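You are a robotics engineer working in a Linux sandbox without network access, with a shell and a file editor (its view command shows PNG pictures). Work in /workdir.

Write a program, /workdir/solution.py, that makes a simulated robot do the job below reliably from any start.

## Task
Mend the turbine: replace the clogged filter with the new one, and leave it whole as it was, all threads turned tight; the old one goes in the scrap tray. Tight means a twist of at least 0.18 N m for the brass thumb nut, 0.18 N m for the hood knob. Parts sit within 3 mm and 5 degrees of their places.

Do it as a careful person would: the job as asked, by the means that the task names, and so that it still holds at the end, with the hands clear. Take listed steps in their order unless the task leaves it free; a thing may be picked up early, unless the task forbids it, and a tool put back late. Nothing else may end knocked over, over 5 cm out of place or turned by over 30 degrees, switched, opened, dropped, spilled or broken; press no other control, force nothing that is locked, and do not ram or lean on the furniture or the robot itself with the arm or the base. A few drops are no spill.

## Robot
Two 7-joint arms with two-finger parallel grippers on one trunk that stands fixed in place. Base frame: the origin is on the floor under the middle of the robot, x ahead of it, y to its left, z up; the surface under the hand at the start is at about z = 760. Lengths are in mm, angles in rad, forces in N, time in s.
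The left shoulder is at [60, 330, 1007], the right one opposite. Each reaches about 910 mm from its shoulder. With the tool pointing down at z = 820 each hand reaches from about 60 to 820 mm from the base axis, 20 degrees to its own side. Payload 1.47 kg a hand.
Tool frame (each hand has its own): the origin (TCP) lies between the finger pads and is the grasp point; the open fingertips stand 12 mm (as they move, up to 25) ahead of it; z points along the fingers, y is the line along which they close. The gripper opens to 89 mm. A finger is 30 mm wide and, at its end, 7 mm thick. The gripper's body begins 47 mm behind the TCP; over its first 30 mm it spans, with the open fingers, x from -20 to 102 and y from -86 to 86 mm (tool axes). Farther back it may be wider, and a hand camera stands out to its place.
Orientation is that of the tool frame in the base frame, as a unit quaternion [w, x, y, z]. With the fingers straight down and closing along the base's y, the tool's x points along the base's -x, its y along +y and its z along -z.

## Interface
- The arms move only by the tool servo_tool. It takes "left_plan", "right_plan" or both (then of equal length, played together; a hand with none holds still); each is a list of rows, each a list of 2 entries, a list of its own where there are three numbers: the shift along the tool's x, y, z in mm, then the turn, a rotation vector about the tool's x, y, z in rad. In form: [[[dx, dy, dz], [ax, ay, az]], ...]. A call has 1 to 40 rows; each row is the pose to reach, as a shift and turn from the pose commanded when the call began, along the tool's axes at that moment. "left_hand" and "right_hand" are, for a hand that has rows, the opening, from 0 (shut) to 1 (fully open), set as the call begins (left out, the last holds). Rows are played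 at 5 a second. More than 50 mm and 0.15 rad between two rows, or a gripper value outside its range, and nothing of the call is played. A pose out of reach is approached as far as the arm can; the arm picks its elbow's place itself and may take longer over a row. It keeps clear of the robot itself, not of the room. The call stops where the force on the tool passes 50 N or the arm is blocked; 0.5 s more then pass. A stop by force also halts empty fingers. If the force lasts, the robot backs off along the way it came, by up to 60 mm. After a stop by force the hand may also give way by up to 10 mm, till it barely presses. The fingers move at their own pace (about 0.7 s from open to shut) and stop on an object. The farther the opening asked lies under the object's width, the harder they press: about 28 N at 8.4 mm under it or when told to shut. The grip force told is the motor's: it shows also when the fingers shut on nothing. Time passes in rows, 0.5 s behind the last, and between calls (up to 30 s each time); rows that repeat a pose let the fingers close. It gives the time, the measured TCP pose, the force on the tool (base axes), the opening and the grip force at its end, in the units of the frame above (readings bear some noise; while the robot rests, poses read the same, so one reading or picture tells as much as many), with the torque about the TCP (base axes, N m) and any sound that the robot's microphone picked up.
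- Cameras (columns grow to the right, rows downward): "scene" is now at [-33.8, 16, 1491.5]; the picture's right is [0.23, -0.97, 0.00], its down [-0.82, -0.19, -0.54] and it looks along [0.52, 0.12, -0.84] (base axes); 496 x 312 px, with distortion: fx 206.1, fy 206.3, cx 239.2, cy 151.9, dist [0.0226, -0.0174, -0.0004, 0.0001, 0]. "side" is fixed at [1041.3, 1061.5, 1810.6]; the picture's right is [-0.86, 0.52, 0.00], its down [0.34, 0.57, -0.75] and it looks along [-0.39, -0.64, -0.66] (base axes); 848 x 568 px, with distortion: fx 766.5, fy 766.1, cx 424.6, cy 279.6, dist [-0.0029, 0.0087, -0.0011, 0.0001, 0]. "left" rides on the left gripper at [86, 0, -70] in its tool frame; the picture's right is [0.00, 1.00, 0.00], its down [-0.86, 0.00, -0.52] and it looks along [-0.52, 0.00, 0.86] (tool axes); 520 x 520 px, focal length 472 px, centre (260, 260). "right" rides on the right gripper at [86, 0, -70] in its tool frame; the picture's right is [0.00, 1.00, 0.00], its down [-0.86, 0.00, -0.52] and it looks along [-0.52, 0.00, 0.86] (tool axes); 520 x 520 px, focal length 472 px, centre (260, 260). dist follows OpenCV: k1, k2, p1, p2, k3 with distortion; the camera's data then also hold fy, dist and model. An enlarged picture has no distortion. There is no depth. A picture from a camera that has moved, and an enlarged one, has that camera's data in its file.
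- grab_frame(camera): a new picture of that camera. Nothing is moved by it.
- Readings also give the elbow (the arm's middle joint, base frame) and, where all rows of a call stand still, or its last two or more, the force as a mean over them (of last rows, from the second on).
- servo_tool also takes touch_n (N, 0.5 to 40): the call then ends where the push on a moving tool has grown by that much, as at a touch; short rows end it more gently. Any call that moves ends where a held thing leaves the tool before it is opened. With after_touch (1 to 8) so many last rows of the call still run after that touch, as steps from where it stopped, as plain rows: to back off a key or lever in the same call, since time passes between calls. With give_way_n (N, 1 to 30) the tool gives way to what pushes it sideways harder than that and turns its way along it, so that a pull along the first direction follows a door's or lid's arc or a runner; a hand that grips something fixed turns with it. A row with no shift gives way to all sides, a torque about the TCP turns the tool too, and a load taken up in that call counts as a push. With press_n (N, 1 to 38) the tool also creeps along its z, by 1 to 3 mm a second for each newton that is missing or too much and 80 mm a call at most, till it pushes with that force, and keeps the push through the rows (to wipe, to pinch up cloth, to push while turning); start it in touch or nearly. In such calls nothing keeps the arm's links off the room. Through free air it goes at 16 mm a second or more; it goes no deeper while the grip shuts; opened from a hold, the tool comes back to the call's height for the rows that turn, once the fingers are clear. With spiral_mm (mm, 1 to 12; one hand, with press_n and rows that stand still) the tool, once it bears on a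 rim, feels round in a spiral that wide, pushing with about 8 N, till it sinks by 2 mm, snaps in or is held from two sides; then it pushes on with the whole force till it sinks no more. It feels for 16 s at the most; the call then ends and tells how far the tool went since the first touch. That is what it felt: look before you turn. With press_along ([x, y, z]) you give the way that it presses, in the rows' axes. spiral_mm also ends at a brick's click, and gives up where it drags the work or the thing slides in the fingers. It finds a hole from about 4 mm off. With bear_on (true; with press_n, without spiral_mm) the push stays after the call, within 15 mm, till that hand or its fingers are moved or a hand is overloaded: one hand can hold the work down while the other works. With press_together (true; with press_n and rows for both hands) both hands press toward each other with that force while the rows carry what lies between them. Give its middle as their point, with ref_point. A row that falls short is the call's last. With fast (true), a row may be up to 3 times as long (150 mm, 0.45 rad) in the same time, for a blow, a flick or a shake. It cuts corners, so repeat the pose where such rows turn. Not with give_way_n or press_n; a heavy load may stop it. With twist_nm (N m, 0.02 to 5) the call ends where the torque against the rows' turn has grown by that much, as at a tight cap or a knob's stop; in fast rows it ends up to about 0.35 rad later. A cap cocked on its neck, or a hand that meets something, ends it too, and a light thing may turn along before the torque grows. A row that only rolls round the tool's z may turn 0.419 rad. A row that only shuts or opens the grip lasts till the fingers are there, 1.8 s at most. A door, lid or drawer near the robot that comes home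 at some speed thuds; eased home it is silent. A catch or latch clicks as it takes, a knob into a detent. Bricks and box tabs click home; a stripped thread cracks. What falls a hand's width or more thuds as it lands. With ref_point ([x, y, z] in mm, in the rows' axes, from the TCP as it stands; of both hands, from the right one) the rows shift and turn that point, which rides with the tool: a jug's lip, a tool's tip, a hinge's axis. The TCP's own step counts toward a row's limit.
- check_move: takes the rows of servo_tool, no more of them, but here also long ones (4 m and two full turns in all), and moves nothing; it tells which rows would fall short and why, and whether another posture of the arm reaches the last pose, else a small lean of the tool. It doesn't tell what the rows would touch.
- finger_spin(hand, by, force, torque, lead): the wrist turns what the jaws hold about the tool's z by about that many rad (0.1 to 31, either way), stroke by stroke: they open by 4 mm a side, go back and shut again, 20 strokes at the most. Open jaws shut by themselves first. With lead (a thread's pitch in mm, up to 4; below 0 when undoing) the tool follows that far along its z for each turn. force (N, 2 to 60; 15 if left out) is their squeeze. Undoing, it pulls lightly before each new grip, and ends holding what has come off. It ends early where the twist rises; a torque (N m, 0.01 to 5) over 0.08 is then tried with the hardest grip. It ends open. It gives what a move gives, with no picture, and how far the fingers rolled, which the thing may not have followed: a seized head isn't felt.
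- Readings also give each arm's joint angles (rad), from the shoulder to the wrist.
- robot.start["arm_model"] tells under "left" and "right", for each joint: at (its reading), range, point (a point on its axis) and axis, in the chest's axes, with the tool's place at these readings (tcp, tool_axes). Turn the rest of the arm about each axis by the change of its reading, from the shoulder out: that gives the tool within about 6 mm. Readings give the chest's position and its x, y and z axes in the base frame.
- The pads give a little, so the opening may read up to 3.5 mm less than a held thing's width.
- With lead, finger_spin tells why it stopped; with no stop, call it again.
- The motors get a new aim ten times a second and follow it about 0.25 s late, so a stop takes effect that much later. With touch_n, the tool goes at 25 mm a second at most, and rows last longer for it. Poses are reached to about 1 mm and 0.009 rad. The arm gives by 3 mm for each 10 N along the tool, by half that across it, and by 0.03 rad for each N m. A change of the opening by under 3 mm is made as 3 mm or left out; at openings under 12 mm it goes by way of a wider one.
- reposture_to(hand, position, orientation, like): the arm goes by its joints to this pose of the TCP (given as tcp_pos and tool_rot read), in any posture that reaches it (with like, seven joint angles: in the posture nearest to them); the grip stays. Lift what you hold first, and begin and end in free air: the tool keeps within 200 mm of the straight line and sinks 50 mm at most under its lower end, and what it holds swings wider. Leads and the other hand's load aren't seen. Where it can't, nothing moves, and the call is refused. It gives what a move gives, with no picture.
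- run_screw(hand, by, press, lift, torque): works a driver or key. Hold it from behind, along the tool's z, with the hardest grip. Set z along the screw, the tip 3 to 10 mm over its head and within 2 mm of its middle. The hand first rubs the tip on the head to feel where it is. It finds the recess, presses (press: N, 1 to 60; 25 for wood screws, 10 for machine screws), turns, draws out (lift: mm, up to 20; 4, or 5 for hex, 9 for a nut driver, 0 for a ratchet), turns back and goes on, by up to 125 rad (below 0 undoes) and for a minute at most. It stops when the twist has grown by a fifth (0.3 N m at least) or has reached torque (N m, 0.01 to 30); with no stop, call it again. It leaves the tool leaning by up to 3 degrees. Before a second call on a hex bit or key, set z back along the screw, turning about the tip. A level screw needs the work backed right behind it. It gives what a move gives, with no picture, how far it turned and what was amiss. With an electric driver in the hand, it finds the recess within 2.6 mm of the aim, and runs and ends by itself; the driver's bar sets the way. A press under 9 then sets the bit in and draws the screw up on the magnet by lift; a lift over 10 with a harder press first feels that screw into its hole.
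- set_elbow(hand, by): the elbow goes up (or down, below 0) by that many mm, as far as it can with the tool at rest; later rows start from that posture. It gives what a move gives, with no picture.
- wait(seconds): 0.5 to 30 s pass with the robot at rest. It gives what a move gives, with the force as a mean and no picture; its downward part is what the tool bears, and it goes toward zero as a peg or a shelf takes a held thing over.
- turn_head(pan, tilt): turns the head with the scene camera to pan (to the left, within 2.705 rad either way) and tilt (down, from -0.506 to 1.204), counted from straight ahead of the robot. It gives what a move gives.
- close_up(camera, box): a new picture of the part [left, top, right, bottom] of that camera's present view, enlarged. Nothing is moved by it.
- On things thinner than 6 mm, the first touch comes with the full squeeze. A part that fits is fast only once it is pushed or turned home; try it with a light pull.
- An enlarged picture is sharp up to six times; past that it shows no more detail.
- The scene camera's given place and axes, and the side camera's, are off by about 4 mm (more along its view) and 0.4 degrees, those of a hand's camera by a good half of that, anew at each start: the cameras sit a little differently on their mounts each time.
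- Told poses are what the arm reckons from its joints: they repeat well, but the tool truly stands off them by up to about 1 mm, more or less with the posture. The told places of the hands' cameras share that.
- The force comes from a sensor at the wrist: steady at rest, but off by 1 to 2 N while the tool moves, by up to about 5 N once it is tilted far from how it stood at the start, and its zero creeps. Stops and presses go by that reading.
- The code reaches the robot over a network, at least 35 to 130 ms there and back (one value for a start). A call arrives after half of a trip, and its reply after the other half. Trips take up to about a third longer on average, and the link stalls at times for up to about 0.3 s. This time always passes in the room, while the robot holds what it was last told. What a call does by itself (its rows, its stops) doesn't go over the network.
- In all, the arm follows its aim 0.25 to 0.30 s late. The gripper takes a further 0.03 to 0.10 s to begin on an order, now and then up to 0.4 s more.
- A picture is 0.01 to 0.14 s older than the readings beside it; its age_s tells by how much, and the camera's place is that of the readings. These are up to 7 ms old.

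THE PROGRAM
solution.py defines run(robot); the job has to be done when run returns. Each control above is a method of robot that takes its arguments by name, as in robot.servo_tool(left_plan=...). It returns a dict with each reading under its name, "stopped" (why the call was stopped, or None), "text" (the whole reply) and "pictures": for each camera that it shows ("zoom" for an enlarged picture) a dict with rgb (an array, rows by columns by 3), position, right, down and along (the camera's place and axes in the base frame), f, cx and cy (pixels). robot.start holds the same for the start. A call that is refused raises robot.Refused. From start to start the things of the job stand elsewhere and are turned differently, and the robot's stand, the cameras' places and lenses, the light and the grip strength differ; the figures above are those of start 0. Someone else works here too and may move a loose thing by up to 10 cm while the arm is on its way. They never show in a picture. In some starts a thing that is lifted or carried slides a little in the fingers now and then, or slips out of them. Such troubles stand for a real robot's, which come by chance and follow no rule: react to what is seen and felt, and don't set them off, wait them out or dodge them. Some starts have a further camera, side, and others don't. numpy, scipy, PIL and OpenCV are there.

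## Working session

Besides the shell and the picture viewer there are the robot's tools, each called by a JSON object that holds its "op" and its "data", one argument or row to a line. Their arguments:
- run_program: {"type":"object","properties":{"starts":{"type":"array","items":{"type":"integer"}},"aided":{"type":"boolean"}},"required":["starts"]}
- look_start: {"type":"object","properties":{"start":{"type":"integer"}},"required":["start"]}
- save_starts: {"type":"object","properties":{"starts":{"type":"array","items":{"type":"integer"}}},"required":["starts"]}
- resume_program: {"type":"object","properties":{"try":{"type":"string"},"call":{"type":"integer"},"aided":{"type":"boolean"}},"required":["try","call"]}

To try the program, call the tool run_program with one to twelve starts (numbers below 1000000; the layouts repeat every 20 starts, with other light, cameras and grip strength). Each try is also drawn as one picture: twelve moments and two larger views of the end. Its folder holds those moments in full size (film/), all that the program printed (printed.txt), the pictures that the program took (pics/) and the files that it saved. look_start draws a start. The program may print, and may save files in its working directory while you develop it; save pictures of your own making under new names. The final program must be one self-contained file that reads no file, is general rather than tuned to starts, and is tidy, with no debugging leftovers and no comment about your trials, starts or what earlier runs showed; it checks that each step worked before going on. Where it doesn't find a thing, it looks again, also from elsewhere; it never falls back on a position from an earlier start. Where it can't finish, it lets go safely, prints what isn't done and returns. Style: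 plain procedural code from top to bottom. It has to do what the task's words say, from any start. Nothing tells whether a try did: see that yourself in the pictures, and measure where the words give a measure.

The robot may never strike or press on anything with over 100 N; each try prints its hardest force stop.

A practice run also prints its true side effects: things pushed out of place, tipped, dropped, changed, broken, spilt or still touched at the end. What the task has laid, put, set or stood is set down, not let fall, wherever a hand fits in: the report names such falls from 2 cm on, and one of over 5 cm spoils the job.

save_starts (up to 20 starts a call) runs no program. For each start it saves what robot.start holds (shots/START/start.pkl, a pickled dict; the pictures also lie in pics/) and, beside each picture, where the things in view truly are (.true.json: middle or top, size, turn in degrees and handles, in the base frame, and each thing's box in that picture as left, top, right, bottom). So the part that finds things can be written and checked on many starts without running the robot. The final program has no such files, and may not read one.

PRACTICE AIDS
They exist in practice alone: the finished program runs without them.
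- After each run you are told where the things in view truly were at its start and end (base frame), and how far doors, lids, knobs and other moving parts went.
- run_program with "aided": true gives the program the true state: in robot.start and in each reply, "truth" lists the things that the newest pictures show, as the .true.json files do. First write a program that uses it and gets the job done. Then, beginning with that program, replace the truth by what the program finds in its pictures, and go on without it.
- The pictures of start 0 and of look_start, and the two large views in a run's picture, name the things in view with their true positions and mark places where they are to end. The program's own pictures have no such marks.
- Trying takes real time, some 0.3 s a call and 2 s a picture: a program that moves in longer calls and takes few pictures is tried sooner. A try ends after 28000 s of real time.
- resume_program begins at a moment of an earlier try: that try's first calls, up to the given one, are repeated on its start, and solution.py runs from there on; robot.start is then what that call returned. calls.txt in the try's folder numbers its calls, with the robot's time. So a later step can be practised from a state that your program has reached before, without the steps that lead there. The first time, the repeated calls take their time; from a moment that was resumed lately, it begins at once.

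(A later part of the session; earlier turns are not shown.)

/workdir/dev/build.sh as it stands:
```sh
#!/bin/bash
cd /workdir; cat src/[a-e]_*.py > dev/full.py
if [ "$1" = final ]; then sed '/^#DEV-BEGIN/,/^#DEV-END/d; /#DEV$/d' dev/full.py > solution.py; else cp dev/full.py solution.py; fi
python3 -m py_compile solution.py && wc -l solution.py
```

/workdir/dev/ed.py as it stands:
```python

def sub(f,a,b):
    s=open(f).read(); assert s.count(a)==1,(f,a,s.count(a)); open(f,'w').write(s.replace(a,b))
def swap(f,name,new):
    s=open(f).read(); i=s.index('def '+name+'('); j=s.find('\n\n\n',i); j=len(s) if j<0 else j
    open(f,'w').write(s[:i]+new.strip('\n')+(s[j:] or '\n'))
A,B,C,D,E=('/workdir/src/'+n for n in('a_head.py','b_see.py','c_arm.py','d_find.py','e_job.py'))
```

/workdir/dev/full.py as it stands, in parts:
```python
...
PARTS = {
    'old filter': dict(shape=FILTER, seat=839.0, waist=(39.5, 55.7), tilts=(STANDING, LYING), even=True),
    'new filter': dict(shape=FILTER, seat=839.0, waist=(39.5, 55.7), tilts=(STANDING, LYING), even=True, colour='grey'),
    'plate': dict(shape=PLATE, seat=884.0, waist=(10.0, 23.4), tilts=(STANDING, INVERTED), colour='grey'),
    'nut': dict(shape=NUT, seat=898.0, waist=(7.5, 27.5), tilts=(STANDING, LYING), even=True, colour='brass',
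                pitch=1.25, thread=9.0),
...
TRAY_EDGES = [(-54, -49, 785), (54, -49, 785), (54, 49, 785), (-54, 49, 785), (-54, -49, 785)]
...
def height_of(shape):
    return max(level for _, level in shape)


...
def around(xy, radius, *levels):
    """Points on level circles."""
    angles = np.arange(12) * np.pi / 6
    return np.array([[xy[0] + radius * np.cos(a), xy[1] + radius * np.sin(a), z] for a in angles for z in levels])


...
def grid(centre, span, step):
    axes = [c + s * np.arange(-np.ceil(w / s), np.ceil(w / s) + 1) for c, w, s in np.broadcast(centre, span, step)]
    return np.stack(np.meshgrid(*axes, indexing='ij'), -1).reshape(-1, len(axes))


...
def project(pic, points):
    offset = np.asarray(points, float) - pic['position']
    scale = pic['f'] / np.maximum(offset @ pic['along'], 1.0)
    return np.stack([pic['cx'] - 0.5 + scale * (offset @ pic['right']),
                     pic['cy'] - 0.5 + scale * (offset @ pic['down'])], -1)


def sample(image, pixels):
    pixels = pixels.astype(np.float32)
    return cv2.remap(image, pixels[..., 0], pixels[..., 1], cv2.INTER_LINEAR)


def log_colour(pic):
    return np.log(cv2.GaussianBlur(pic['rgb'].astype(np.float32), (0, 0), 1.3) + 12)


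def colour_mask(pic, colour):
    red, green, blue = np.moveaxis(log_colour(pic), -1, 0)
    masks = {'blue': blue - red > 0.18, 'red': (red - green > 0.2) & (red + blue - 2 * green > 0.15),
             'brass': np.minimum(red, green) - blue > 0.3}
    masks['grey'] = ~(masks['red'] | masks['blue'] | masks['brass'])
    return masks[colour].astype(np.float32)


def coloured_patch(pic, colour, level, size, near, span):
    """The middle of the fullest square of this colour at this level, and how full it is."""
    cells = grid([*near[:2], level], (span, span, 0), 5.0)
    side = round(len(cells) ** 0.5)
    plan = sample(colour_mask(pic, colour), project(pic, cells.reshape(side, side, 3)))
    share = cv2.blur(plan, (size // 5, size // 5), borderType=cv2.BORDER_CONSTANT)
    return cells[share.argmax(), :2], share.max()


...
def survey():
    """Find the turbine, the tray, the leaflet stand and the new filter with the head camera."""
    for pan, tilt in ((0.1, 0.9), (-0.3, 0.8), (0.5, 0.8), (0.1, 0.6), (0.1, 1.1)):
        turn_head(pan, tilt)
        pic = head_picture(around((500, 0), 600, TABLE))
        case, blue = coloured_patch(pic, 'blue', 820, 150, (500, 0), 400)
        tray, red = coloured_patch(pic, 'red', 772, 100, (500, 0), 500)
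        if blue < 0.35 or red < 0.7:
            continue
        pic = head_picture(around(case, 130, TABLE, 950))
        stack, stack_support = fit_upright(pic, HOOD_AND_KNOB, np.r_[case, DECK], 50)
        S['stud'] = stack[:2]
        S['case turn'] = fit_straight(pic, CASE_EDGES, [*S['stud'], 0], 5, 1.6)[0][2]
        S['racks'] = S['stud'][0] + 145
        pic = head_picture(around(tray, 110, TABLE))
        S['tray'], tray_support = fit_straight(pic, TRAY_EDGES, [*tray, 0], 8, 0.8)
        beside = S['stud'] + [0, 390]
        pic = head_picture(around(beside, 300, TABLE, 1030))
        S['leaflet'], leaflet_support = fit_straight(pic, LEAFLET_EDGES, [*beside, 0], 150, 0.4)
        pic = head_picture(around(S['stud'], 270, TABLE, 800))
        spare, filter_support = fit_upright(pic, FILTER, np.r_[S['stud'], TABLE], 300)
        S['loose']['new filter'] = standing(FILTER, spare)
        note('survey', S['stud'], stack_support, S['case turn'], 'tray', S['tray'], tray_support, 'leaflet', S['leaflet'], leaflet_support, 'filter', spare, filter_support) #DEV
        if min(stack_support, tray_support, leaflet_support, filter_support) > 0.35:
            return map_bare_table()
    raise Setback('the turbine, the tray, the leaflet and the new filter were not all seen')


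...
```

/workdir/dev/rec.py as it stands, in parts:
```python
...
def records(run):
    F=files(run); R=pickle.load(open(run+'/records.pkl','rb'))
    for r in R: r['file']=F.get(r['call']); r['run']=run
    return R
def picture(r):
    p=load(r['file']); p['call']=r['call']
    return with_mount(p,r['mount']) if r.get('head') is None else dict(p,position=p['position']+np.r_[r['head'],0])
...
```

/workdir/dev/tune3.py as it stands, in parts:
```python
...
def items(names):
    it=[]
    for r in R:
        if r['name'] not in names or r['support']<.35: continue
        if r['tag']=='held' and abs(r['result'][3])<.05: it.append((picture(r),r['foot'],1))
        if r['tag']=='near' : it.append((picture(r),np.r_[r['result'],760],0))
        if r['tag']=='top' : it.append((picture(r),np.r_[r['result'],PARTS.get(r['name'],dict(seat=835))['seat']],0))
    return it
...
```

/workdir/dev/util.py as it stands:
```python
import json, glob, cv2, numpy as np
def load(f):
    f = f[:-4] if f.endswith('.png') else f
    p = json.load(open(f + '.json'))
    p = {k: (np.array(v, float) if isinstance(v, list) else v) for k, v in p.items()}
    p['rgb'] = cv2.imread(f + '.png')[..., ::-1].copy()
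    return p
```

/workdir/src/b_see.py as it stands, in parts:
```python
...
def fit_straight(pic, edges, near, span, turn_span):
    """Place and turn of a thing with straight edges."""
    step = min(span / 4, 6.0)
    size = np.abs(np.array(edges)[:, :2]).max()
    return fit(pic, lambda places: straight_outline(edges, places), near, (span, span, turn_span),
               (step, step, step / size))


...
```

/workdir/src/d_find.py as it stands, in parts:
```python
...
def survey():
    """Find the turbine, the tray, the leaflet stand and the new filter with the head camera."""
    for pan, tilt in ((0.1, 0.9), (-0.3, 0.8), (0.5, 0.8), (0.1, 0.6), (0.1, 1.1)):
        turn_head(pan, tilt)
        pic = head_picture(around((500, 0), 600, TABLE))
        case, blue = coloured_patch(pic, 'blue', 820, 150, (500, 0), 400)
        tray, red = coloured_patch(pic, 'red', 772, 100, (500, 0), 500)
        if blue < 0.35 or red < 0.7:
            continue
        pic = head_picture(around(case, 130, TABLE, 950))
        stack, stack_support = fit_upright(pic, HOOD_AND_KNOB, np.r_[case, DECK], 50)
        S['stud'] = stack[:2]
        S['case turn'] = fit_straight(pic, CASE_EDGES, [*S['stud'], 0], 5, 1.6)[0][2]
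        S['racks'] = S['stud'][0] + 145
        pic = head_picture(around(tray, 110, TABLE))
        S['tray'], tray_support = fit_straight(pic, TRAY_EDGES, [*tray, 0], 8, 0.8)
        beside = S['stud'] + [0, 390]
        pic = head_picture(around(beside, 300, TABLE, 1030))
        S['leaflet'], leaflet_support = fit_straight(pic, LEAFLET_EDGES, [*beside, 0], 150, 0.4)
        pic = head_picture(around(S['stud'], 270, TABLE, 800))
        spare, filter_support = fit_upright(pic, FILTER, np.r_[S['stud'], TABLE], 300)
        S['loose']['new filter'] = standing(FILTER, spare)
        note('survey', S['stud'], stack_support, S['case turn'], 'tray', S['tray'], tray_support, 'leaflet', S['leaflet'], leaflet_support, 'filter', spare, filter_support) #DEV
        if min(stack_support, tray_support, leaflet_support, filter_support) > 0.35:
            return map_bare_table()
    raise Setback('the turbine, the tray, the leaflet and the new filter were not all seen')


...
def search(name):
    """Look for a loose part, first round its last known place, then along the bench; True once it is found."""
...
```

{"op": "save_starts", "data": {
  "starts": [5040,5041,5042,5043,5044,5045,5046,5047,5048,5049,5050,5051,5052,5053,5054,5055,5056,5057,5058,5059]
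}}

```text
shots/5040: start.pkl, pics/000_scene.true.json, pics/000_right.true.json, pics/000_left.true.json, pics/000_side.true.json
shots/5041: start.pkl, pics/000_scene.true.json, pics/000_right.true.json, pics/000_left.true.json, pics/000_side.true.json
shots/5042: start.pkl, pics/000_scene.true.json, pics/000_right.true.json, pics/000_left.true.json, pics/000_side.true.json
shots/5043: start.pkl, pics/000_scene.true.json, pics/000_right.true.json, pics/000_left.true.json, pics/000_side.true.json
shots/5044: start.pkl, pics/000_scene.true.json, pics/000_right.true.json, pics/000_left.true.json, pics/000_side.true.json
shots/5045: start.pkl, pics/000_scene.true.json, pics/000_right.true.json, pics/000_left.true.json, pics/000_side.true.json
shots/5046: start.pkl, pics/000_scene.true.json, pics/000_right.true.json, pics/000_left.true.json, pics/000_side.true.json
shots/5047: start.pkl, pics/000_scene.true.json, pics/000_right.true.json, pics/000_left.true.json, pics/000_side.true.json
shots/5048: start.pkl, pics/000_scene.true.json, pics/000_right.true.json, pics/000_left.true.json, pics/000_side.true.json
shots/5049: start.pkl, pics/000_scene.true.json, pics/000_right.true.json, pics/000_left.true.json, pics/000_side.true.json
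shots/5050: start.pkl, pics/000_scene.true.json, pics/000_right.true.json, pics/000_left.true.json, pics/000_side.true.json
shots/5051: start.pkl, pics/000_scene.true.json, pics/000_right.true.json, pics/000_left.true.json, pics/000_side.true.json
shots/5052: start.pkl, pics/000_scene.true.json, pics/000_right.true.json, pics/000_left.true.json, pics/000_side.true.json
shots/5053: start.pkl, pics/000_scene.true.json, pics/000_right.true.json, pics/000_left.true.json, pics/000_side.true.json
shots/5054: start.pkl, pics/000_scene.true.json, pics/000_right.true.json, pics/000_left.true.json, pics/000_side.true.json
shots/5055: start.pkl, pics/000_scene.true.json, pics/000_right.true.json, pics/000_left.true.json, pics/000_side.true.json
shots/5056: start.pkl, pics/000_scene.true.json, pics/000_right.true.json, pics/000_left.true.json, pics/000_side.true.json
shots/5057: start.pkl, pics/000_scene.true.json, pics/000_right.true.json, pics/000_left.true.json, pics/000_side.true.json
shots/5058: start.pkl, pics/000_scene.true.json, pics/000_right.true.json, pics/000_left.true.json, pics/000_side.true.json
shots/5059: start.pkl, pics/000_scene.true.json, pics/000_right.true.json, pics/000_left.true.json, pics/000_side.true.json
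```

{"op": "save_starts", "data": {
  "starts": [5060,5061,5062,5063,5064,5065,5066,5067,5068,5069,5070,5071,5072,5073,5074,5075,5076,5077,5078,5079]
}}

```text
shots/5060: start.pkl, pics/000_scene.true.json, pics/000_right.true.json, pics/000_left.true.json, pics/000_side.true.json
shots/5061: start.pkl, pics/000_scene.true.json, pics/000_right.true.json, pics/000_left.true.json, pics/000_side.true.json
shots/5062: start.pkl, pics/000_scene.true.json, pics/000_right.true.json, pics/000_left.true.json, pics/000_side.true.json
shots/5063: start.pkl, pics/000_scene.true.json, pics/000_right.true.json, pics/000_left.true.json, pics/000_side.true.json
shots/5064: start.pkl, pics/000_scene.true.json, pics/000_right.true.json, pics/000_left.true.json, pics/000_side.true.json
shots/5065: start.pkl, pics/000_scene.true.json, pics/000_right.true.json, pics/000_left.true.json, pics/000_side.true.json
shots/5066: start.pkl, pics/000_scene.true.json, pics/000_right.true.json, pics/000_left.true.json, pics/000_side.true.json
shots/5067: start.pkl, pics/000_scene.true.json, pics/000_right.true.json, pics/000_left.true.json, pics/000_side.true.json
shots/5068: start.pkl, pics/000_scene.true.json, pics/000_right.true.json, pics/000_left.true.json, pics/000_side.true.json
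shots/5069: start.pkl, pics/000_scene.true.json, pics/000_right.true.json, pics/000_left.true.json, pics/000_side.true.json
shots/5070: start.pkl, pics/000_scene.true.json, pics/000_right.true.json, pics/000_left.true.json, pics/000_side.true.json
shots/5071: start.pkl, pics/000_scene.true.json, pics/000_right.true.json, pics/000_left.true.json, pics/000_side.true.json
shots/5072: start.pkl, pics/000_scene.true.json, pics/000_right.true.json, pics/000_left.true.json, pics/000_side.true.json
shots/5073: start.pkl, pics/000_scene.true.json, pics/000_right.true.json, pics/000_left.true.json, pics/000_side.true.json
shots/5074: start.pkl, pics/000_scene.true.json, pics/000_right.true.json, pics/000_left.true.json, pics/000_side.true.json
shots/5075: start.pkl, pics/000_scene.true.json, pics/000_right.true.json, pics/000_left.true.json, pics/000_side.true.json
shots/5076: start.pkl, pics/000_scene.true.json, pics/000_right.true.json, pics/000_left.true.json, pics/000_side.true.json
shots/5077: start.pkl, pics/000_scene.true.json, pics/000_right.true.json, pics/000_left.true.json, pics/000_side.true.json
shots/5078: start.pkl, pics/000_scene.true.json, pics/000_right.true.json, pics/000_left.true.json, pics/000_side.true.json
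shots/5079: start.pkl, pics/000_scene.true.json, pics/000_right.true.json, pics/000_left.true.json, pics/000_side.true.json
```

```bash
cd /workdir && cat > /tmp/c2.py <<'EOF'
import sys; sys.path.insert(0,'/workdir/dev')
from rec import *
import json
np.set_printoptions(suppress=True,precision=2,linewidth=200)
rows={}
def tint(pic,pts,L):
    px=project(pic,np.array(pts,float)); h,w=pic['rgb'].shape[:2]
    if (px<3).any() or (px[:,0]>w-4).any() or (px[:,1]>h-4).any(): return None
    r,g,b=np.median(sample(L,px[None])[0],0); return np.array([b-r,r-g,r+b-2*g,min(r,g)-b,g])
def add(key,t,src):
    if t is not None: rows.setdefault(key,[]).append((t,src))
# from runs: recorded sightings
for run in sorted(glob.glob('/workdir/runs/03[3-9]*')+glob.glob('/workdir/runs/04[048]*')):
    try: R=records(run)
    except Exception: continue
    seen=set()
    for r in R:
        if r['tag'] in('near','far') and r['support']>.5 and r['result'][3]==0 and r['file'] and (r['tag'],r['name']) not in seen:
            seen.add((r['tag'],r['name'])); pic=picture(r); L=log_colour(pic); n=r['name']; x=r['result']; sh=PARTS[n]['shape']; foot=x[2]-height_of(sh)/2
            rad,lev={'hood':(12,99),'plate':(20,3),'nut':(9.5,12.8),'knob':(6,17),'new filter':(22,45),'old filter':(22,45)}[n]
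            add(('hand',n),tint(pic,around(x,rad,foot+lev),L),run[-12:]+'#%d'%r['call'])
            if n=='knob' and r['tag']=='far': add(('hand','table'),tint(pic,around(x,30,760),L),run[-12:])
        if r['tag']=='case' and 'case' not in seen and r['support']>.4 and r['file']:
            seen.add('case'); pic=picture(r); L=log_colour(pic); x=r['result']
            add(('hand','deck'),tint(pic,[[x[0]+a,x[1]+b,835] for a in(-50,0,50) for b in(-68,68)],L),run[-12:])
for run in sorted(glob.glob('/workdir/runs/03[3-9]*')+glob.glob('/workdir/runs/04[048]*')):
    f=run+'/pics/007_zoom.png'
    if not os.path.exists(f): continue
    lay=int(run.split('start')[1])%20; T={t['name']:t for g in glob.glob('/workdir/shots/%d/pics/*.true.json'%lay) for t in json.load(open(g))['things'] if 'centre' in t}
    st=np.array(T['filter hood']['centre'][:2]); pic=load(f); L=log_colour(pic); s=run[-12:]
    if pic['position'][2]<1400: continue
    add(('head','deck'),tint(pic,[[st[0]+a,st[1]+b,835] for a in(-45,0,40) for b in(-62,62)],L),s)
    add(('head','tray'),tint(pic,around(st+[15,-190],15,764),L),s); add(('head','table'),tint(pic,around(st+[-20,-380],30,760),L),s)
    add(('head','hood'),tint(pic,[[st[0]-27,st[1]+b,919] for b in(-8,0,8)],L),s)
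print('cols: b-r, r-g, r+b-2g, min(r,g)-b, g')
for k,v in sorted(rows.items()):
    A=np.array([t for t,_ in v]); print(k,len(A),'\n   mean',A.mean(0),'sd',A.std(0),'\n   min ',A.min(0),'max',A.max(0), v[A[:,0].argmin()][1], v[A[:,0].argmax()][1])
EOF
python3 /tmp/c2.py
```

```text
cols: b-r, r-g, r+b-2g, min(r,g)-b, g
('hand', 'deck') 15 
   mean [ 0.41 -0.22 -0.02 -0.41  5.12] sd [0.04 0.02 0.02 0.04 0.08] 
   min  [ 0.33 -0.26 -0.07 -0.5   5.  ] max [ 0.5  -0.17  0.01 -0.33  5.28] 044_start117 044_start118
('hand', 'hood') 122 
   mean [ 0.01 -0.01 -0.   -0.02  5.35] sd [0.05 0.03 0.03 0.04 0.13] 
   min  [-0.16 -0.11 -0.11 -0.16  4.98] max [0.16 0.08 0.04 0.08 5.59] 048_start138#238 048_start135#77
('hand', 'knob') 126 
   mean [-0.82  0.75  0.67  0.08  4.76] sd [0.13 0.11 0.1  0.04 0.17] 
   min  [-1.09  0.46  0.4  -0.02  4.27] max [-0.52  0.98  0.89  0.17  5.08] 048_start138#263 /036_start60#294
('hand', 'new filter') 130 
   mean [-0.02  0.02  0.02 -0.    4.57] sd [0.06 0.03 0.03 0.04 0.14] 
   min  [-0.2  -0.1  -0.1  -0.13  4.17] max [0.13 0.11 0.06 0.09 4.84] 048_start138#152 048_start135#150
('hand', 'nut') 129 
   mean [-0.8   0.12 -0.56  0.68  5.38] sd [0.34 0.09 0.18 0.25 0.17] 
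   min  [-1.31 -0.   -0.85  0.    4.77] max [-0.    0.28 -0.    1.05  5.59] 048_start140#200 048_start141#233
('hand', 'old filter') 16 
   mean [-0.02  0.02  0.01 -0.01  4.6 ] sd [0.07 0.03 0.03 0.05 0.16] 
   min  [-0.12 -0.04 -0.02 -0.1   4.13] max [0.1  0.06 0.06 0.07 4.81] /036_start68#174 /037_start82#139
('hand', 'plate') 110 
   mean [-0.01  0.   -0.    0.    5.5 ] sd [0.05 0.03 0.02 0.04 0.08] 
   min  [-0.2  -0.12 -0.12 -0.13  5.28] max [0.13 0.1  0.03 0.1  5.59] 048_start138#177 040_start100#189
('hand', 'table') 63 
   mean [-0.18  0.05 -0.08  0.12  5.41] sd [0.08 0.04 0.03 0.06 0.1 ] 
   min  [-0.35 -0.14 -0.2  -0.3   5.08] max [0.3  0.13 0.02 0.22 5.58] 048_start138 /037_start84
('head', 'deck') 72 
   mean [ 0.43 -0.23 -0.02 -0.43  4.91] sd [0.1  0.05 0.03 0.1  0.1 ] 
   min  [ 0.16 -0.32 -0.09 -0.63  4.71] max [ 0.63 -0.06  0.05 -0.16  5.14] 048_start153 /039_start82
('head', 'hood') 72 
   mean [ 0.03 -0.02 -0.   -0.04  5.09] sd [0.06 0.03 0.03 0.05 0.15] 
   min  [-0.11 -0.1  -0.08 -0.17  4.69] max [0.17 0.05 0.06 0.07 5.39] 040_start100 044_start114
('head', 'table') 72 
   mean [-0.2   0.06 -0.08  0.14  5.35] sd [0.06 0.03 0.03 0.04 0.09] 
   min  [-0.36 -0.02 -0.16  0.04  5.18] max [-0.04  0.13 -0.03  0.25  5.54] /036_start60 044_start114
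('head', 'tray') 72 
   mean [-0.83  0.77  0.71  0.06  4.71] sd [0.11 0.1  0.1  0.04 0.14] 
   min  [-1.08  0.58  0.53 -0.06  4.44] max [-0.59  0.96  0.87  0.15  5.  ] 048_start136 048_start135
```

```bash
cd /workdir && cat > /tmp/e4.py <<'EOF'
import sys; sys.path.insert(0,'/workdir/dev')
from ed import *
swap(B,'colour_mask','''
def tints(pic):
    """How blue, how red and how brassy each pixel is."""
    red, green, blue = np.moveaxis(log_colour(pic), -1, 0)
    return dict(blue=blue - red, red=np.minimum(red - green, red + blue - 2 * green),
                brass=np.minimum(red, green) - blue)


def colour_mask(pic, colour):
    masks = {name: tint > (0.18 if name == 'red' else 0.3) for name, tint in tints(pic).items()}
    masks['grey'] = ~np.any(list(masks.values()), 0)
    return masks[colour].astype(np.float32)
''')
swap(B,'coloured_patch','''
def coloured_patch(pic, colour, level, size):
    """The middle of the square before the robot, at this level, that has most of this colour."""
    cells, tint = grid([500, 0, level], (400, 500, 0), 5.0).reshape(161, -1, 3), tints(pic)[colour]
    plan = sample(tint - np.median(tint), project(pic, cells))
    mean = cv2.blur(plan, (size // 5, size // 5), borderType=cv2.BORDER_CONSTANT)
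    return cells.reshape(-1, 3)[mean.argmax(), :2]
''')
sub(D,'''        case, blue = coloured_patch(pic, 'blue', 820, 150, (500, 0), 400)
        tray, red = coloured_patch(pic, 'red', 772, 100, (500, 0), 500)
        if blue < 0.35 or red < 0.7:
            continue
''','''        case, tray = coloured_patch(pic, 'blue', 820, 150), coloured_patch(pic, 'red', 772, 100)
''')
EOF
python3 /tmp/e4.py && dev/build.sh && cat > /tmp/c1.py <<'EOF'
import sys; sys.path.insert(0,'/workdir/dev')
from rec import *
import json
def stud(lay): return np.array([t for g in glob.glob('/workdir/shots/%d/pics/*.true.json'%lay) for t in json.load(open(g))['things'] if t['name']=='filter hood'][0]['centre'][:2])
ST={l:stud(l) for l in range(20)}; out=[]
fs=[r+'/pics/007_zoom.png' for r in sorted(glob.glob('/workdir/runs/03[3-9]*')+glob.glob('/workdir/runs/04[048]*'))]+['/workdir/runs/048_start153/pics/%03d_zoom.png'%k for k in (10,13,16,19)]
for f in fs:
    if not os.path.exists(f): continue
    pic=load(f)
    if pic['position'][2]<1400: continue
    st=ST[int(f.split('start')[1].split('/')[0])%20]
    for gain in ([1,1,1],[1.15,1,.85],[.85,1,1.15],[1,1.12,1],[1,.88,1]):
        q=dict(pic,rgb=np.clip(pic['rgb']*np.array(gain),0,255).astype(np.uint8))
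        out.append((abs(coloured_patch(q,'blue',820,150)-st).max(),abs(coloured_patch(q,'red',772,100)-st-[15,-190]).max(),f[14:],gain))
print(len(out)); [print(o) for o in sorted(out,key=lambda o:-o[0])[:3]]; [print(o) for o in sorted(out,key=lambda o:-o[1])[:3]]
EOF
python3 /tmp/c1.py; cat > /tmp/c3.py <<'EOF'
import glob,cv2,numpy as np,json
np.set_printoptions(suppress=True,precision=2,linewidth=200)
st=sorted(int(d.split('/')[-1]) for d in glob.glob('/workdir/shots/*'))
F={}
for s in st:
    for cam in('scene','left','right'):
        im=cv2.imread('/workdir/shots/%d/pics/000_%s.png'%(s,cam))[...,::-1].astype(np.float32)
        L=np.log(im+12); m=np.median(cv2.GaussianBlur(L,(0,0),1.5).reshape(-1,3)@np.array([[-1,0,1],[1,-2,1],[0,1,0]]).T,0)
        g=im[...,1]; noise=np.median(abs(g-cv2.GaussianBlur(g,(0,0),1.2)))
        a=cv2.GaussianBlur(g,(0,0),.7); b=cv2.GaussianBlur(g,(0,0),2); mg=lambda x:np.percentile(np.hypot(cv2.Sobel(x,-1,1,0),cv2.Sobel(x,-1,0,1)),99.5)
        F[s,cam]=np.r_[m,np.log(noise+.1),np.log(mg(a)/mg(b)),(im>250).any(2).mean()]
names=['b-r','magenta','bright','noise','sharp','satur']
for role in('scene','hand'):
    cam=lambda s:'scene' if role=='scene' else 'left' if s%20 in(4,18) else 'right'
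    D=np.array([F[s,cam(s)]-np.mean([F[t,cam(s)] for t in st if t%20==s%20],0) for s in st]); print(role,'sd',D.std(0))
    for i,n in enumerate(names):
        o=[j for j in np.argsort(D[:,i]) if st[j]>100]; print('  ',n,'low',[(st[j],round(float(D[j,i]),2)) for j in o[:3]],'high',[(st[j],round(float(D[j,i]),2)) for j in o[-3:]])
EOF
python3 /tmp/c3.py
```

```text
1387 solution.py
380
(np.float64(20.0), np.float64(5.0), '037_start84/pics/007_zoom.png', [1, 1, 1])
(np.float64(20.0), np.float64(5.0), '037_start84/pics/007_zoom.png', [1.15, 1, 0.85])
(np.float64(20.0), np.float64(5.0), '037_start84/pics/007_zoom.png', [0.85, 1, 1.15])
(np.float64(5.0), np.float64(25.0), '040_start107/pics/007_zoom.png', [1, 1, 1])
(np.float64(0.0), np.float64(25.0), '040_start107/pics/007_zoom.png', [1.15, 1, 0.85])
(np.float64(5.0), np.float64(25.0), '040_start107/pics/007_zoom.png', [0.85, 1, 1.15])
scene sd [0.05 0.02 0.08 0.19 0.04 0.06]
   b-r low [(5015, -0.09), (5017, -0.09), (5072, -0.09)] high [(5023, 0.1), (5035, 0.1), (5048, 0.11)]
   magenta low [(5054, -0.06), (5043, -0.05), (5045, -0.04)] high [(5047, 0.03), (5034, 0.04), (5025, 0.05)]
   bright low [(5017, -0.35), (5025, -0.31), (5078, -0.14)] high [(5001, 0.14), (5019, 0.14), (5005, 0.26)]
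   noise low [(5043, -0.41), (5017, -0.38), (5055, -0.31)] high [(5067, 0.3), (5051, 0.36), (5003, 0.37)]
   sharp low [(5039, -0.07), (5055, -0.06), (5025, -0.06)] high [(5049, 0.08), (5075, 0.08), (5035, 0.09)]
   satur low [(5048, -0.09), (5025, -0.09), (5065, -0.09)] high [(5001, 0.17), (5009, 0.18), (5005, 0.25)]
hand sd [0.05 0.02 0.09 0.21 0.1  0.14]
   b-r low [(5045, -0.12), (5055, -0.11), (5046, -0.11)] high [(5076, 0.09), (5035, 0.11), (5025, 0.13)]
   magenta low [(5057, -0.06), (5046, -0.06), (5040, -0.04)] high [(5000, 0.05), (5017, 0.05), (5066, 0.06)]
   bright low [(5031, -0.26), (5000, -0.24), (5017, -0.21)] high [(5062, 0.14), (5030, 0.14), (5058, 0.17)]
   noise low [(5038, -0.49), (5079, -0.41), (5032, -0.38)] high [(5009, 0.36), (5011, 0.41), (5025, 0.52)]
   sharp low [(5079, -0.22), (5018, -0.16), (5042, -0.16)] high [(5070, 0.17), (5017, 0.18), (5025, 0.25)]
   satur low [(5009, -0.23), (5029, -0.21), (5014, -0.21)] high [(5068, 0.31), (5072, 0.31), (5062, 0.36)]
```

```bash
cd /workdir && for c in 0.45 0.55; do cp src/b_see.py /tmp/b.bak; sed -i "s/plan = sample(tint - np.median(tint), project(pic, cells))/plan = sample(np.clip(tint - np.median(tint), -0.1, $c), project(pic, cells))/" src/b_see.py; dev/build.sh >/dev/null; echo clip $c; python3 /tmp/c1.py | sed 's/np.float64//g'; cp /tmp/b.bak src/b_see.py; done
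```

```text
clip 0.45
380
((20.0), (0.0), '036_start75/pics/007_zoom.png', [1.15, 1, 0.85])
((20.0), (5.0), '037_start84/pics/007_zoom.png', [1, 1, 1])
((20.0), (5.0), '037_start84/pics/007_zoom.png', [1.15, 1, 0.85])
((0.0), (20.0), '037_start97/pics/007_zoom.png', [1, 1, 1])
((0.0), (20.0), '037_start97/pics/007_zoom.png', [1.15, 1, 0.85])
((5.0), (20.0), '037_start97/pics/007_zoom.png', [0.85, 1, 1.15])
clip 0.55
380
((20.0), (5.0), '037_start84/pics/007_zoom.png', [1, 1, 1])
((20.0), (5.0), '037_start84/pics/007_zoom.png', [1.15, 1, 0.85])
((20.0), (5.0), '037_start84/pics/007_zoom.png', [0.85, 1, 1.15])
((5.0), (20.0), '037_start97/pics/007_zoom.png', [1, 1, 1])
((0.0), (20.0), '037_start97/pics/007_zoom.png', [1.15, 1, 0.85])
((5.0), (20.0), '037_start97/pics/007_zoom.png', [0.85, 1, 1.15])
```

```bash
cd /workdir && cat >> /tmp/c1.py <<'EOF'
for col in (0,1): print(np.unique([o[col] for o in out],return_counts=True), sorted({o[2][:12] for o in out if o[col]>(15 if col==0 else 10)}))
EOF
for v in "tint - np.median(tint)" "np.clip(tint - np.median(tint), 0, 0.5)" "np.float32(tint - np.median(tint) > 0.35)"; do cp src/b_see.py /tmp/b.bak; sed -i "s/plan = sample(tint - np.median(tint), project(pic, cells))/plan = sample($v, project(pic, cells))/" src/b_see.py; dev/build.sh >/dev/null; echo "$v"; python3 /tmp/c1.py | tail -2; cp /tmp/b.bak src/b_see.py; done; grep survey runs/037_start97/log.txt runs/040_start107/log.txt | cut -c1-220
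```

```text
tint - np.median(tint)
(array([ 0.,  5., 10., 15., 20.]), array([ 14, 123, 125,  88,  30])) ['037_start84/', '037_start89/', '039_start84/', '039_start89/', '044_start112', '044_start123', '048_start124']
(array([ 0.,  5., 10., 15., 20., 25.]), array([ 18, 110, 185,  34,  28,   5])) ['036_start65/', '036_start67/', '037_start82/', '037_start95/', '037_start97/', '039_start82/', '039_start94/', '039_start97/', '040_start100', '040_start104', '040_start107', '044_start121', '048_start141', '048_start157', '048_start160']
np.clip(tint - np.median(tint), 0, 0.5)
(array([ 0.,  5., 10., 15., 20.]), array([ 14, 120, 127,  88,  31])) ['037_start84/', '037_start89/', '039_start84/', '039_start89/', '044_start112', '044_start123', '048_start124', '048_start135']
(array([ 0.,  5., 10., 15., 20.]), array([ 42, 141, 167,  10,  20])) ['036_start65/', '037_start97/', '039_start97/', '040_start104', '040_start107', '044_start121']
np.float32(tint - np.median(tint) > 0.35)
(array([ 0.,  5., 10., 15., 20.]), array([ 22, 143, 115,  77,  23])) ['036_start70/', '036_start75/', '037_start84/', '039_start84/', '044_start112', '044_start123', '048_start124', '048_start153']
(array([ 0.,  5., 10., 15., 20.]), array([ 39, 147, 151,  20,  23])) ['036_start64/', '036_start65/', '036_start67/', '037_start89/', '037_start96/', '037_start97/', '039_start89/', '039_start97/', '040_start104', '040_start107', '044_start121']
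runs/037_start97/log.txt:#9 14s survey [536.7  -33.01] 0.6 0.0 tray [ 551.5  -223.75    0.  ] 0.73 leaflet [506.7  379.49   0.  ] 0.74 filter [471.55 112.7  760.  ] 0.73
runs/040_start107/log.txt:#9 14s survey [537.68 -82.34] 0.63 0.01 tray [ 553.   -272.75    0.  ] 0.76 leaflet [497.93 330.91   0.05] 0.57 filter [382.51 -72.4  760.  ] 0.74
```

```bash
cd /workdir && sed -i "s/plan = sample(tint - np.median(tint), project(pic, cells))/plan = sample(np.clip(tint - np.median(tint), 0, 0.5), project(pic, cells))/" src/b_see.py && sed -i "s/\[\*tray, 0\], 8, 0.8)/[*tray, 0], 12, 0.8)/" src/d_find.py && dev/build.sh && cat > /tmp/c4.py <<'EOF'
import sys; sys.path.insert(0,'/workdir/dev')
from rec import *
import re
E=[]
for run in sorted(glob.glob('/workdir/runs/039*')+glob.glob('/workdir/runs/04[048]*')):
    m=re.search(r'tray \[([^\]]+)\] (\S+)',open(run+'/log.txt').read())
    if not m: continue
    old=np.array(m.group(1).split(),float); t=coloured_patch(load(run+'/pics/007_zoom.png'),'red',772,100)
    new,s=fit_straight(load(run+'/pics/009_zoom.png'),TRAY_EDGES,[*t,0],12,0.8); E.append([abs(t-old[:2]).max(),abs(new-old)[:2].max(),s])
E=np.array(E); print(len(E),E.max(0),E.min(0))
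EOF
python3 /tmp/c4.py
```

```text
1387 solution.py
47 [11.    2.    0.78] [1.75 0.   0.72]
```

{"op": "run_program", "data": {
  "starts": [153,5025,5017,5005,5062,5079,5018,5045,5046,5031,5003,5072],
  "aided": false
}}

```text
start 153: the program ran to its end; ended at 1200 s after 286 calls; force stops 0; side effects: none; picture: runs/053_start153/film.png
truly, at the start (base frame, mm): new filter middle [453.0, 220.0, 782.0], turned 178.0 degrees; filter hood middle [475.0, 70.0, 884.0], turned -90.0 degrees; hood knob middle [475.0, 70.0, 942.0], turned -90.0 degrees; scrap tray top [490.0, -120.0, 764.0], turned -90.0 degrees; spray turbine middle [475.0, 77.0, 851.0], turned -90.0 degrees; scrap tray middle [490.0, -120.0, 772.0], turned -90.0 degrees; rack pole middle [634.0, 268.0, 874.0], turned -152.0 degrees; rack pole middle [648.0, 93.0, 874.0], turned 161.0 degrees; spray turbine leaflet middle [476.0, 481.0, 893.0], turned -94.0 degrees
truly, at the end (base frame, mm): new filter middle [475.0, 70.0, 861.0], turned -55.0 degrees; filter hood middle [476.0, 70.0, 884.0], turned -90.0 degrees; hood knob middle [475.0, 70.0, 942.0], turned -59.0 degrees; clogged filter middle [489.0, -119.0, 786.0], turned -85.0 degrees; scrap tray top [490.0, -120.0, 764.0], turned -90.0 degrees; spray turbine leaflet middle [476.0, 481.0, 893.0], turned -94.0 degrees
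Done.

start 5025: the program ran to its end; ended at 1214 s after 289 calls; force stops 0; side effects: none; picture: runs/053_start5025/film.png
truly, at the start (base frame, mm): new filter middle [355.0, 54.0, 782.0], turned 122.0 degrees; filter hood middle [475.0, -30.0, 884.0], turned -90.0 degrees; hood knob middle [475.0, -30.0, 942.0], turned -90.0 degrees; scrap tray top [490.0, -220.0, 764.0], turned -90.0 degrees; spray turbine middle [475.0, -23.0, 851.0], turned -90.0 degrees; rack pole middle [634.0, 168.0, 874.0], turned -152.0 degrees; rack pole middle [648.0, -8.0, 874.0], turned 161.0 degrees; spray turbine leaflet middle [463.0, 348.0, 893.0], turned -82.0 degrees
truly, at the end (base frame, mm): new filter middle [475.0, -30.0, 861.0], turned 152.0 degrees; filter hood middle [475.0, -30.0, 884.0], turned -89.0 degrees; hood knob middle [475.0, -30.0, 942.0], turned -71.0 degrees; clogged filter middle [489.0, -219.0, 786.0], turned -65.0 degrees; scrap tray top [490.0, -220.0, 764.0], turned -90.0 degrees; spray turbine leaflet middle [463.0, 348.0, 893.0], turned -82.0 degrees
Done.

start 5017: the program ran to its end; ended at 1257 s after 293 calls; force stops 0; side effects: none; picture: runs/053_start5017/film.png
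truly, at the start (base frame, mm): new filter middle [462.0, 116.0, 782.0], turned -114.0 degrees; filter hood middle [525.0, -30.0, 884.0], turned -90.0 degrees; hood knob middle [525.0, -30.0, 942.0], turned -90.0 degrees; scrap tray top [540.0, -220.0, 764.0], turned -90.0 degrees; spray turbine middle [525.0, -23.0, 851.0], turned -90.0 degrees; rack pole middle [684.0, 168.0, 874.0], turned -152.0 degrees; spray turbine leaflet middle [495.0, 381.0, 893.0], turned -90.0 degrees
truly, at the end (base frame, mm): new filter middle [525.0, -30.0, 861.0], turned -13.0 degrees; filter hood middle [525.0, -30.0, 884.0], turned -90.0 degrees; hood knob middle [525.0, -30.0, 942.0], turned -65.0 degrees; clogged filter middle [539.0, -220.0, 786.0], turned -64.0 degrees; scrap tray top [540.0, -220.0, 764.0], turned -90.0 degrees; spray turbine leaflet middle [495.0, 381.0, 893.0], turned -90.0 degrees
Done.

start 5005: the program ran to its end; ended at 1184 s after 288 calls; force stops 0; side effects: none; picture: runs/053_start5005/film.png
truly, at the start (base frame, mm): new filter middle [355.0, 54.0, 782.0], turned 122.0 degrees; filter hood middle [475.0, -30.0, 884.0], turned -90.0 degrees; hood knob middle [475.0, -30.0, 942.0], turned -90.0 degrees; scrap tray top [490.0, -220.0, 764.0], turned -90.0 degrees; spray turbine middle [475.0, -23.0, 851.0], turned -90.0 degrees; rack pole middle [634.0, 168.0, 874.0], turned -152.0 degrees; rack pole middle [648.0, -8.0, 874.0], turned 161.0 degrees; spray turbine leaflet middle [463.0, 348.0, 893.0], turned -82.0 degrees; scrap tray middle [490.0, -220.0, 772.0], turned -90.0 degrees
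truly, at the end (base frame, mm): new filter middle [475.0, -30.0, 861.0], turned 151.0 degrees; filter hood middle [475.0, -31.0, 884.0], turned -91.0 degrees; hood knob middle [475.0, -30.0, 942.0], turned -70.0 degrees; clogged filter middle [489.0, -221.0, 786.0], turned -65.0 degrees; scrap tray top [490.0, -220.0, 764.0], turned -90.0 degrees; spray turbine leaflet middle [463.0, 348.0, 893.0], turned -82.0 degrees
Done.

start 5062: the program ran to its end; ended at 1319 s after 314 calls; force stops 0; side effects: none; picture: runs/053_start5062/film.png
truly, at the start (base frame, mm): new filter middle [412.0, 164.0, 782.0], turned 92.0 degrees; filter hood middle [525.0, 70.0, 884.0], turned -90.0 degrees; hood knob middle [525.0, 70.0, 942.0], turned -90.0 degrees; scrap tray top [540.0, -120.0, 764.0], turned -90.0 degrees; spray turbine leaflet middle [485.0, 427.0, 893.0], turned -88.0 degrees; spray turbine middle [525.0, 77.0, 851.0], turned -90.0 degrees
truly, at the end (base frame, mm): new filter middle [524.0, 70.0, 861.0], turned -71.0 degrees; filter hood middle [524.0, 70.0, 884.0], turned -102.0 degrees; hood knob middle [524.0, 70.0, 942.0], turned -62.0 degrees; clogged filter middle [543.0, -120.0, 786.0], turned -73.0 degrees; scrap tray top [540.0, -120.0, 764.0], turned -90.0 degrees; spray turbine leaflet middle [485.0, 427.0, 893.0], turned -88.0 degrees
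Setback: the nut slipped from the fingers
Setback: the plate slipped from the fingers
Done.

start 5079: the program ran to its end; ended at 1281 s after 296 calls; force stops 0; side effects: none; picture: runs/053_start5079/film.png
truly, at the start (base frame, mm): new filter middle [408.0, 113.0, 782.0], turned 32.0 degrees; filter hood middle [525.0, 70.0, 884.0], turned -90.0 degrees; hood knob middle [525.0, 70.0, 942.0], turned -90.0 degrees; scrap tray top [540.0, -120.0, 764.0], turned -90.0 degrees; scrap tray middle [540.0, -120.0, 772.0], turned -90.0 degrees; spray turbine middle [525.0, 77.0, 851.0], turned -90.0 degrees
truly, at the end (base frame, mm): new filter middle [525.0, 70.0, 861.0], turned 84.0 degrees; filter hood middle [525.0, 70.0, 884.0], turned -90.0 degrees; hood knob middle [525.0, 70.0, 942.0], turned -64.0 degrees; clogged filter middle [542.0, -119.0, 786.0], turned -73.0 degrees; scrap tray top [540.0, -120.0, 764.0], turned -90.0 degrees; spray turbine leaflet middle [487.0, 423.0, 893.0], turned -96.0 degrees
Done.

start 5018: the program ran to its end; ended at 1176 s after 290 calls; force stops 0; side effects: none; picture: runs/053_start5018/film.png
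truly, at the start (base frame, mm): new filter middle [447.0, 224.0, 782.0], turned -1.0 degrees; filter hood middle [575.0, 120.0, 884.0], turned -90.0 degrees; hood knob middle [575.0, 120.0, 942.0], turned -90.0 degrees; scrap tray top [590.0, -70.0, 764.0], turned -90.0 degrees; scrap tray middle [590.0, -70.0, 772.0], turned -90.0 degrees; spray turbine middle [575.0, 127.0, 851.0], turned -90.0 degrees
truly, at the end (base frame, mm): new filter middle [575.0, 120.0, 861.0], turned -9.0 degrees; filter hood middle [575.0, 119.0, 884.0], turned -95.0 degrees; hood knob middle [575.0, 120.0, 942.0], turned -64.0 degrees; clogged filter middle [592.0, -71.0, 786.0], turned -129.0 degrees; scrap tray top [590.0, -70.0, 764.0], turned -90.0 degrees
Done.

start 5045: the program ran to its end; ended at 1296 s after 337 calls; force stops 0; side effects: none; picture: runs/053_start5045/film.png
truly, at the start (base frame, mm): new filter middle [355.0, 54.0, 782.0], turned 122.0 degrees; filter hood middle [475.0, -30.0, 884.0], turned -90.0 degrees; hood knob middle [475.0, -30.0, 942.0], turned -90.0 degrees; scrap tray top [490.0, -220.0, 764.0], turned -90.0 degrees; spray turbine leaflet middle [463.0, 348.0, 893.0], turned -82.0 degrees; rack pole middle [634.0, 168.0, 874.0], turned -152.0 degrees
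truly, at the end (base frame, mm): new filter middle [475.0, -30.0, 861.0], turned 152.0 degrees; filter hood middle [475.0, -30.0, 884.0], turned -170.0 degrees; hood knob middle [475.0, -30.0, 942.0], turned -71.0 degrees; clogged filter middle [490.0, -219.0, 786.0], turned -65.0 degrees; scrap tray top [490.0, -220.0, 764.0], turned -90.0 degrees; spray turbine leaflet middle [463.0, 348.0, 893.0], turned -82.0 degrees
Setback: the nut slipped from the fingers
Setback: the arm was stopped: stopped in row 6 (right hand): the held thing left the tool; the commanded pose is now the measured one
Setback: the hood slipped from the fingers
Done.

start 5046: the program ran to its end; ended at 1336 s after 309 calls; force stops 0; side effects: none; picture: runs/053_start5046/film.png
truly, at the start (base frame, mm): new filter middle [352.0, -114.0, 782.0], turned 174.0 degrees; filter hood middle [475.0, -30.0, 884.0], turned -90.0 degrees; hood knob middle [475.0, -30.0, 942.0], turned -90.0 degrees; scrap tray top [490.0, -220.0, 764.0], turned -90.0 degrees; spray turbine middle [475.0, -23.0, 851.0], turned -90.0 degrees; rack pole middle [648.0, -8.0, 874.0], turned 161.0 degrees; rack pole middle [634.0, 168.0, 874.0], turned -152.0 degrees
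truly, at the end (base frame, mm): new filter middle [476.0, -30.0, 861.0], turned -177.0 degrees; filter hood middle [475.0, -30.0, 884.0], turned -90.0 degrees; hood knob middle [475.0, -30.0, 942.0], turned -70.0 degrees; clogged filter middle [489.0, -220.0, 786.0], turned -66.0 degrees; scrap tray top [490.0, -220.0, 764.0], turned -90.0 degrees; spray turbine leaflet middle [429.0, 367.0, 893.0], turned -85.0 degrees
Setback: the fingers did not get round the new filter
Done.

start 5031: the program ran to its end; ended at 1192 s after 289 calls; force stops 0; side effects: none; picture: runs/053_start5031/film.png
truly, at the start (base frame, mm): new filter middle [462.0, -10.0, 782.0], turned 111.0 degrees; filter hood middle [575.0, -30.0, 884.0], turned -90.0 degrees; hood knob middle [575.0, -30.0, 942.0], turned -90.0 degrees; scrap tray top [590.0, -220.0, 764.0], turned -90.0 degrees; spray turbine middle [575.0, -23.0, 851.0], turned -90.0 degrees; spray turbine leaflet middle [575.0, 311.0, 893.0], turned -96.0 degrees
truly, at the end (base frame, mm): new filter middle [575.0, -30.0, 861.0], turned -32.0 degrees; filter hood middle [575.0, -30.0, 884.0], turned -86.0 degrees; hood knob middle [575.0, -30.0, 942.0], turned -77.0 degrees; clogged filter middle [589.0, -220.0, 786.0], turned -63.0 degrees; scrap tray top [590.0, -220.0, 764.0], turned -90.0 degrees
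Done.

start 5003: the program ran to its end; ended at 1280 s after 311 calls; force stops 0; side effects: none; picture: runs/053_start5003/film.png
truly, at the start (base frame, mm): new filter middle [448.0, -63.0, 782.0], turned 114.0 degrees; filter hood middle [575.0, -80.0, 884.0], turned -90.0 degrees; hood knob middle [575.0, -80.0, 942.0], turned -90.0 degrees; scrap tray top [590.0, -270.0, 764.0], turned -90.0 degrees; spray turbine middle [575.0, -73.0, 851.0], turned -90.0 degrees
truly, at the end (base frame, mm): new filter middle [575.0, -80.0, 861.0], turned 128.0 degrees; filter hood middle [575.0, -81.0, 884.0], turned -89.0 degrees; hood knob middle [575.0, -80.0, 942.0], turned -70.0 degrees; clogged filter middle [589.0, -270.0, 786.0], turned -64.0 degrees; scrap tray top [590.0, -270.0, 764.0], turned -90.0 degrees
Setback: the plate slipped from the fingers
Setback: the nut slipped from the fingers
Done.

start 5072: the program ran to its end; ended at 1205 s after 285 calls; force stops 0; side effects: none; picture: runs/053_start5072/film.png
truly, at the start (base frame, mm): new filter middle [406.0, 54.0, 782.0], turned -3.0 degrees; filter hood middle [525.0, 20.0, 884.0], turned -90.0 degrees; hood knob middle [525.0, 20.0, 942.0], turned -90.0 degrees; scrap tray top [540.0, -170.0, 764.0], turned -90.0 degrees; spray turbine middle [525.0, 27.0, 851.0], turned -90.0 degrees; rack pole middle [684.0, 218.0, 874.0], turned -152.0 degrees
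truly, at the end (base frame, mm): new filter middle [525.0, 20.0, 861.0], turned 24.0 degrees; filter hood middle [525.0, 20.0, 884.0], turned -89.0 degrees; hood knob middle [525.0, 20.0, 942.0], turned -65.0 degrees; clogged filter middle [539.0, -171.0, 786.0], turned -74.0 degrees; scrap tray top [540.0, -170.0, 764.0], turned -90.0 degrees; spray turbine leaflet middle [491.0, 440.0, 893.0], turned -90.0 degrees
Done.
```

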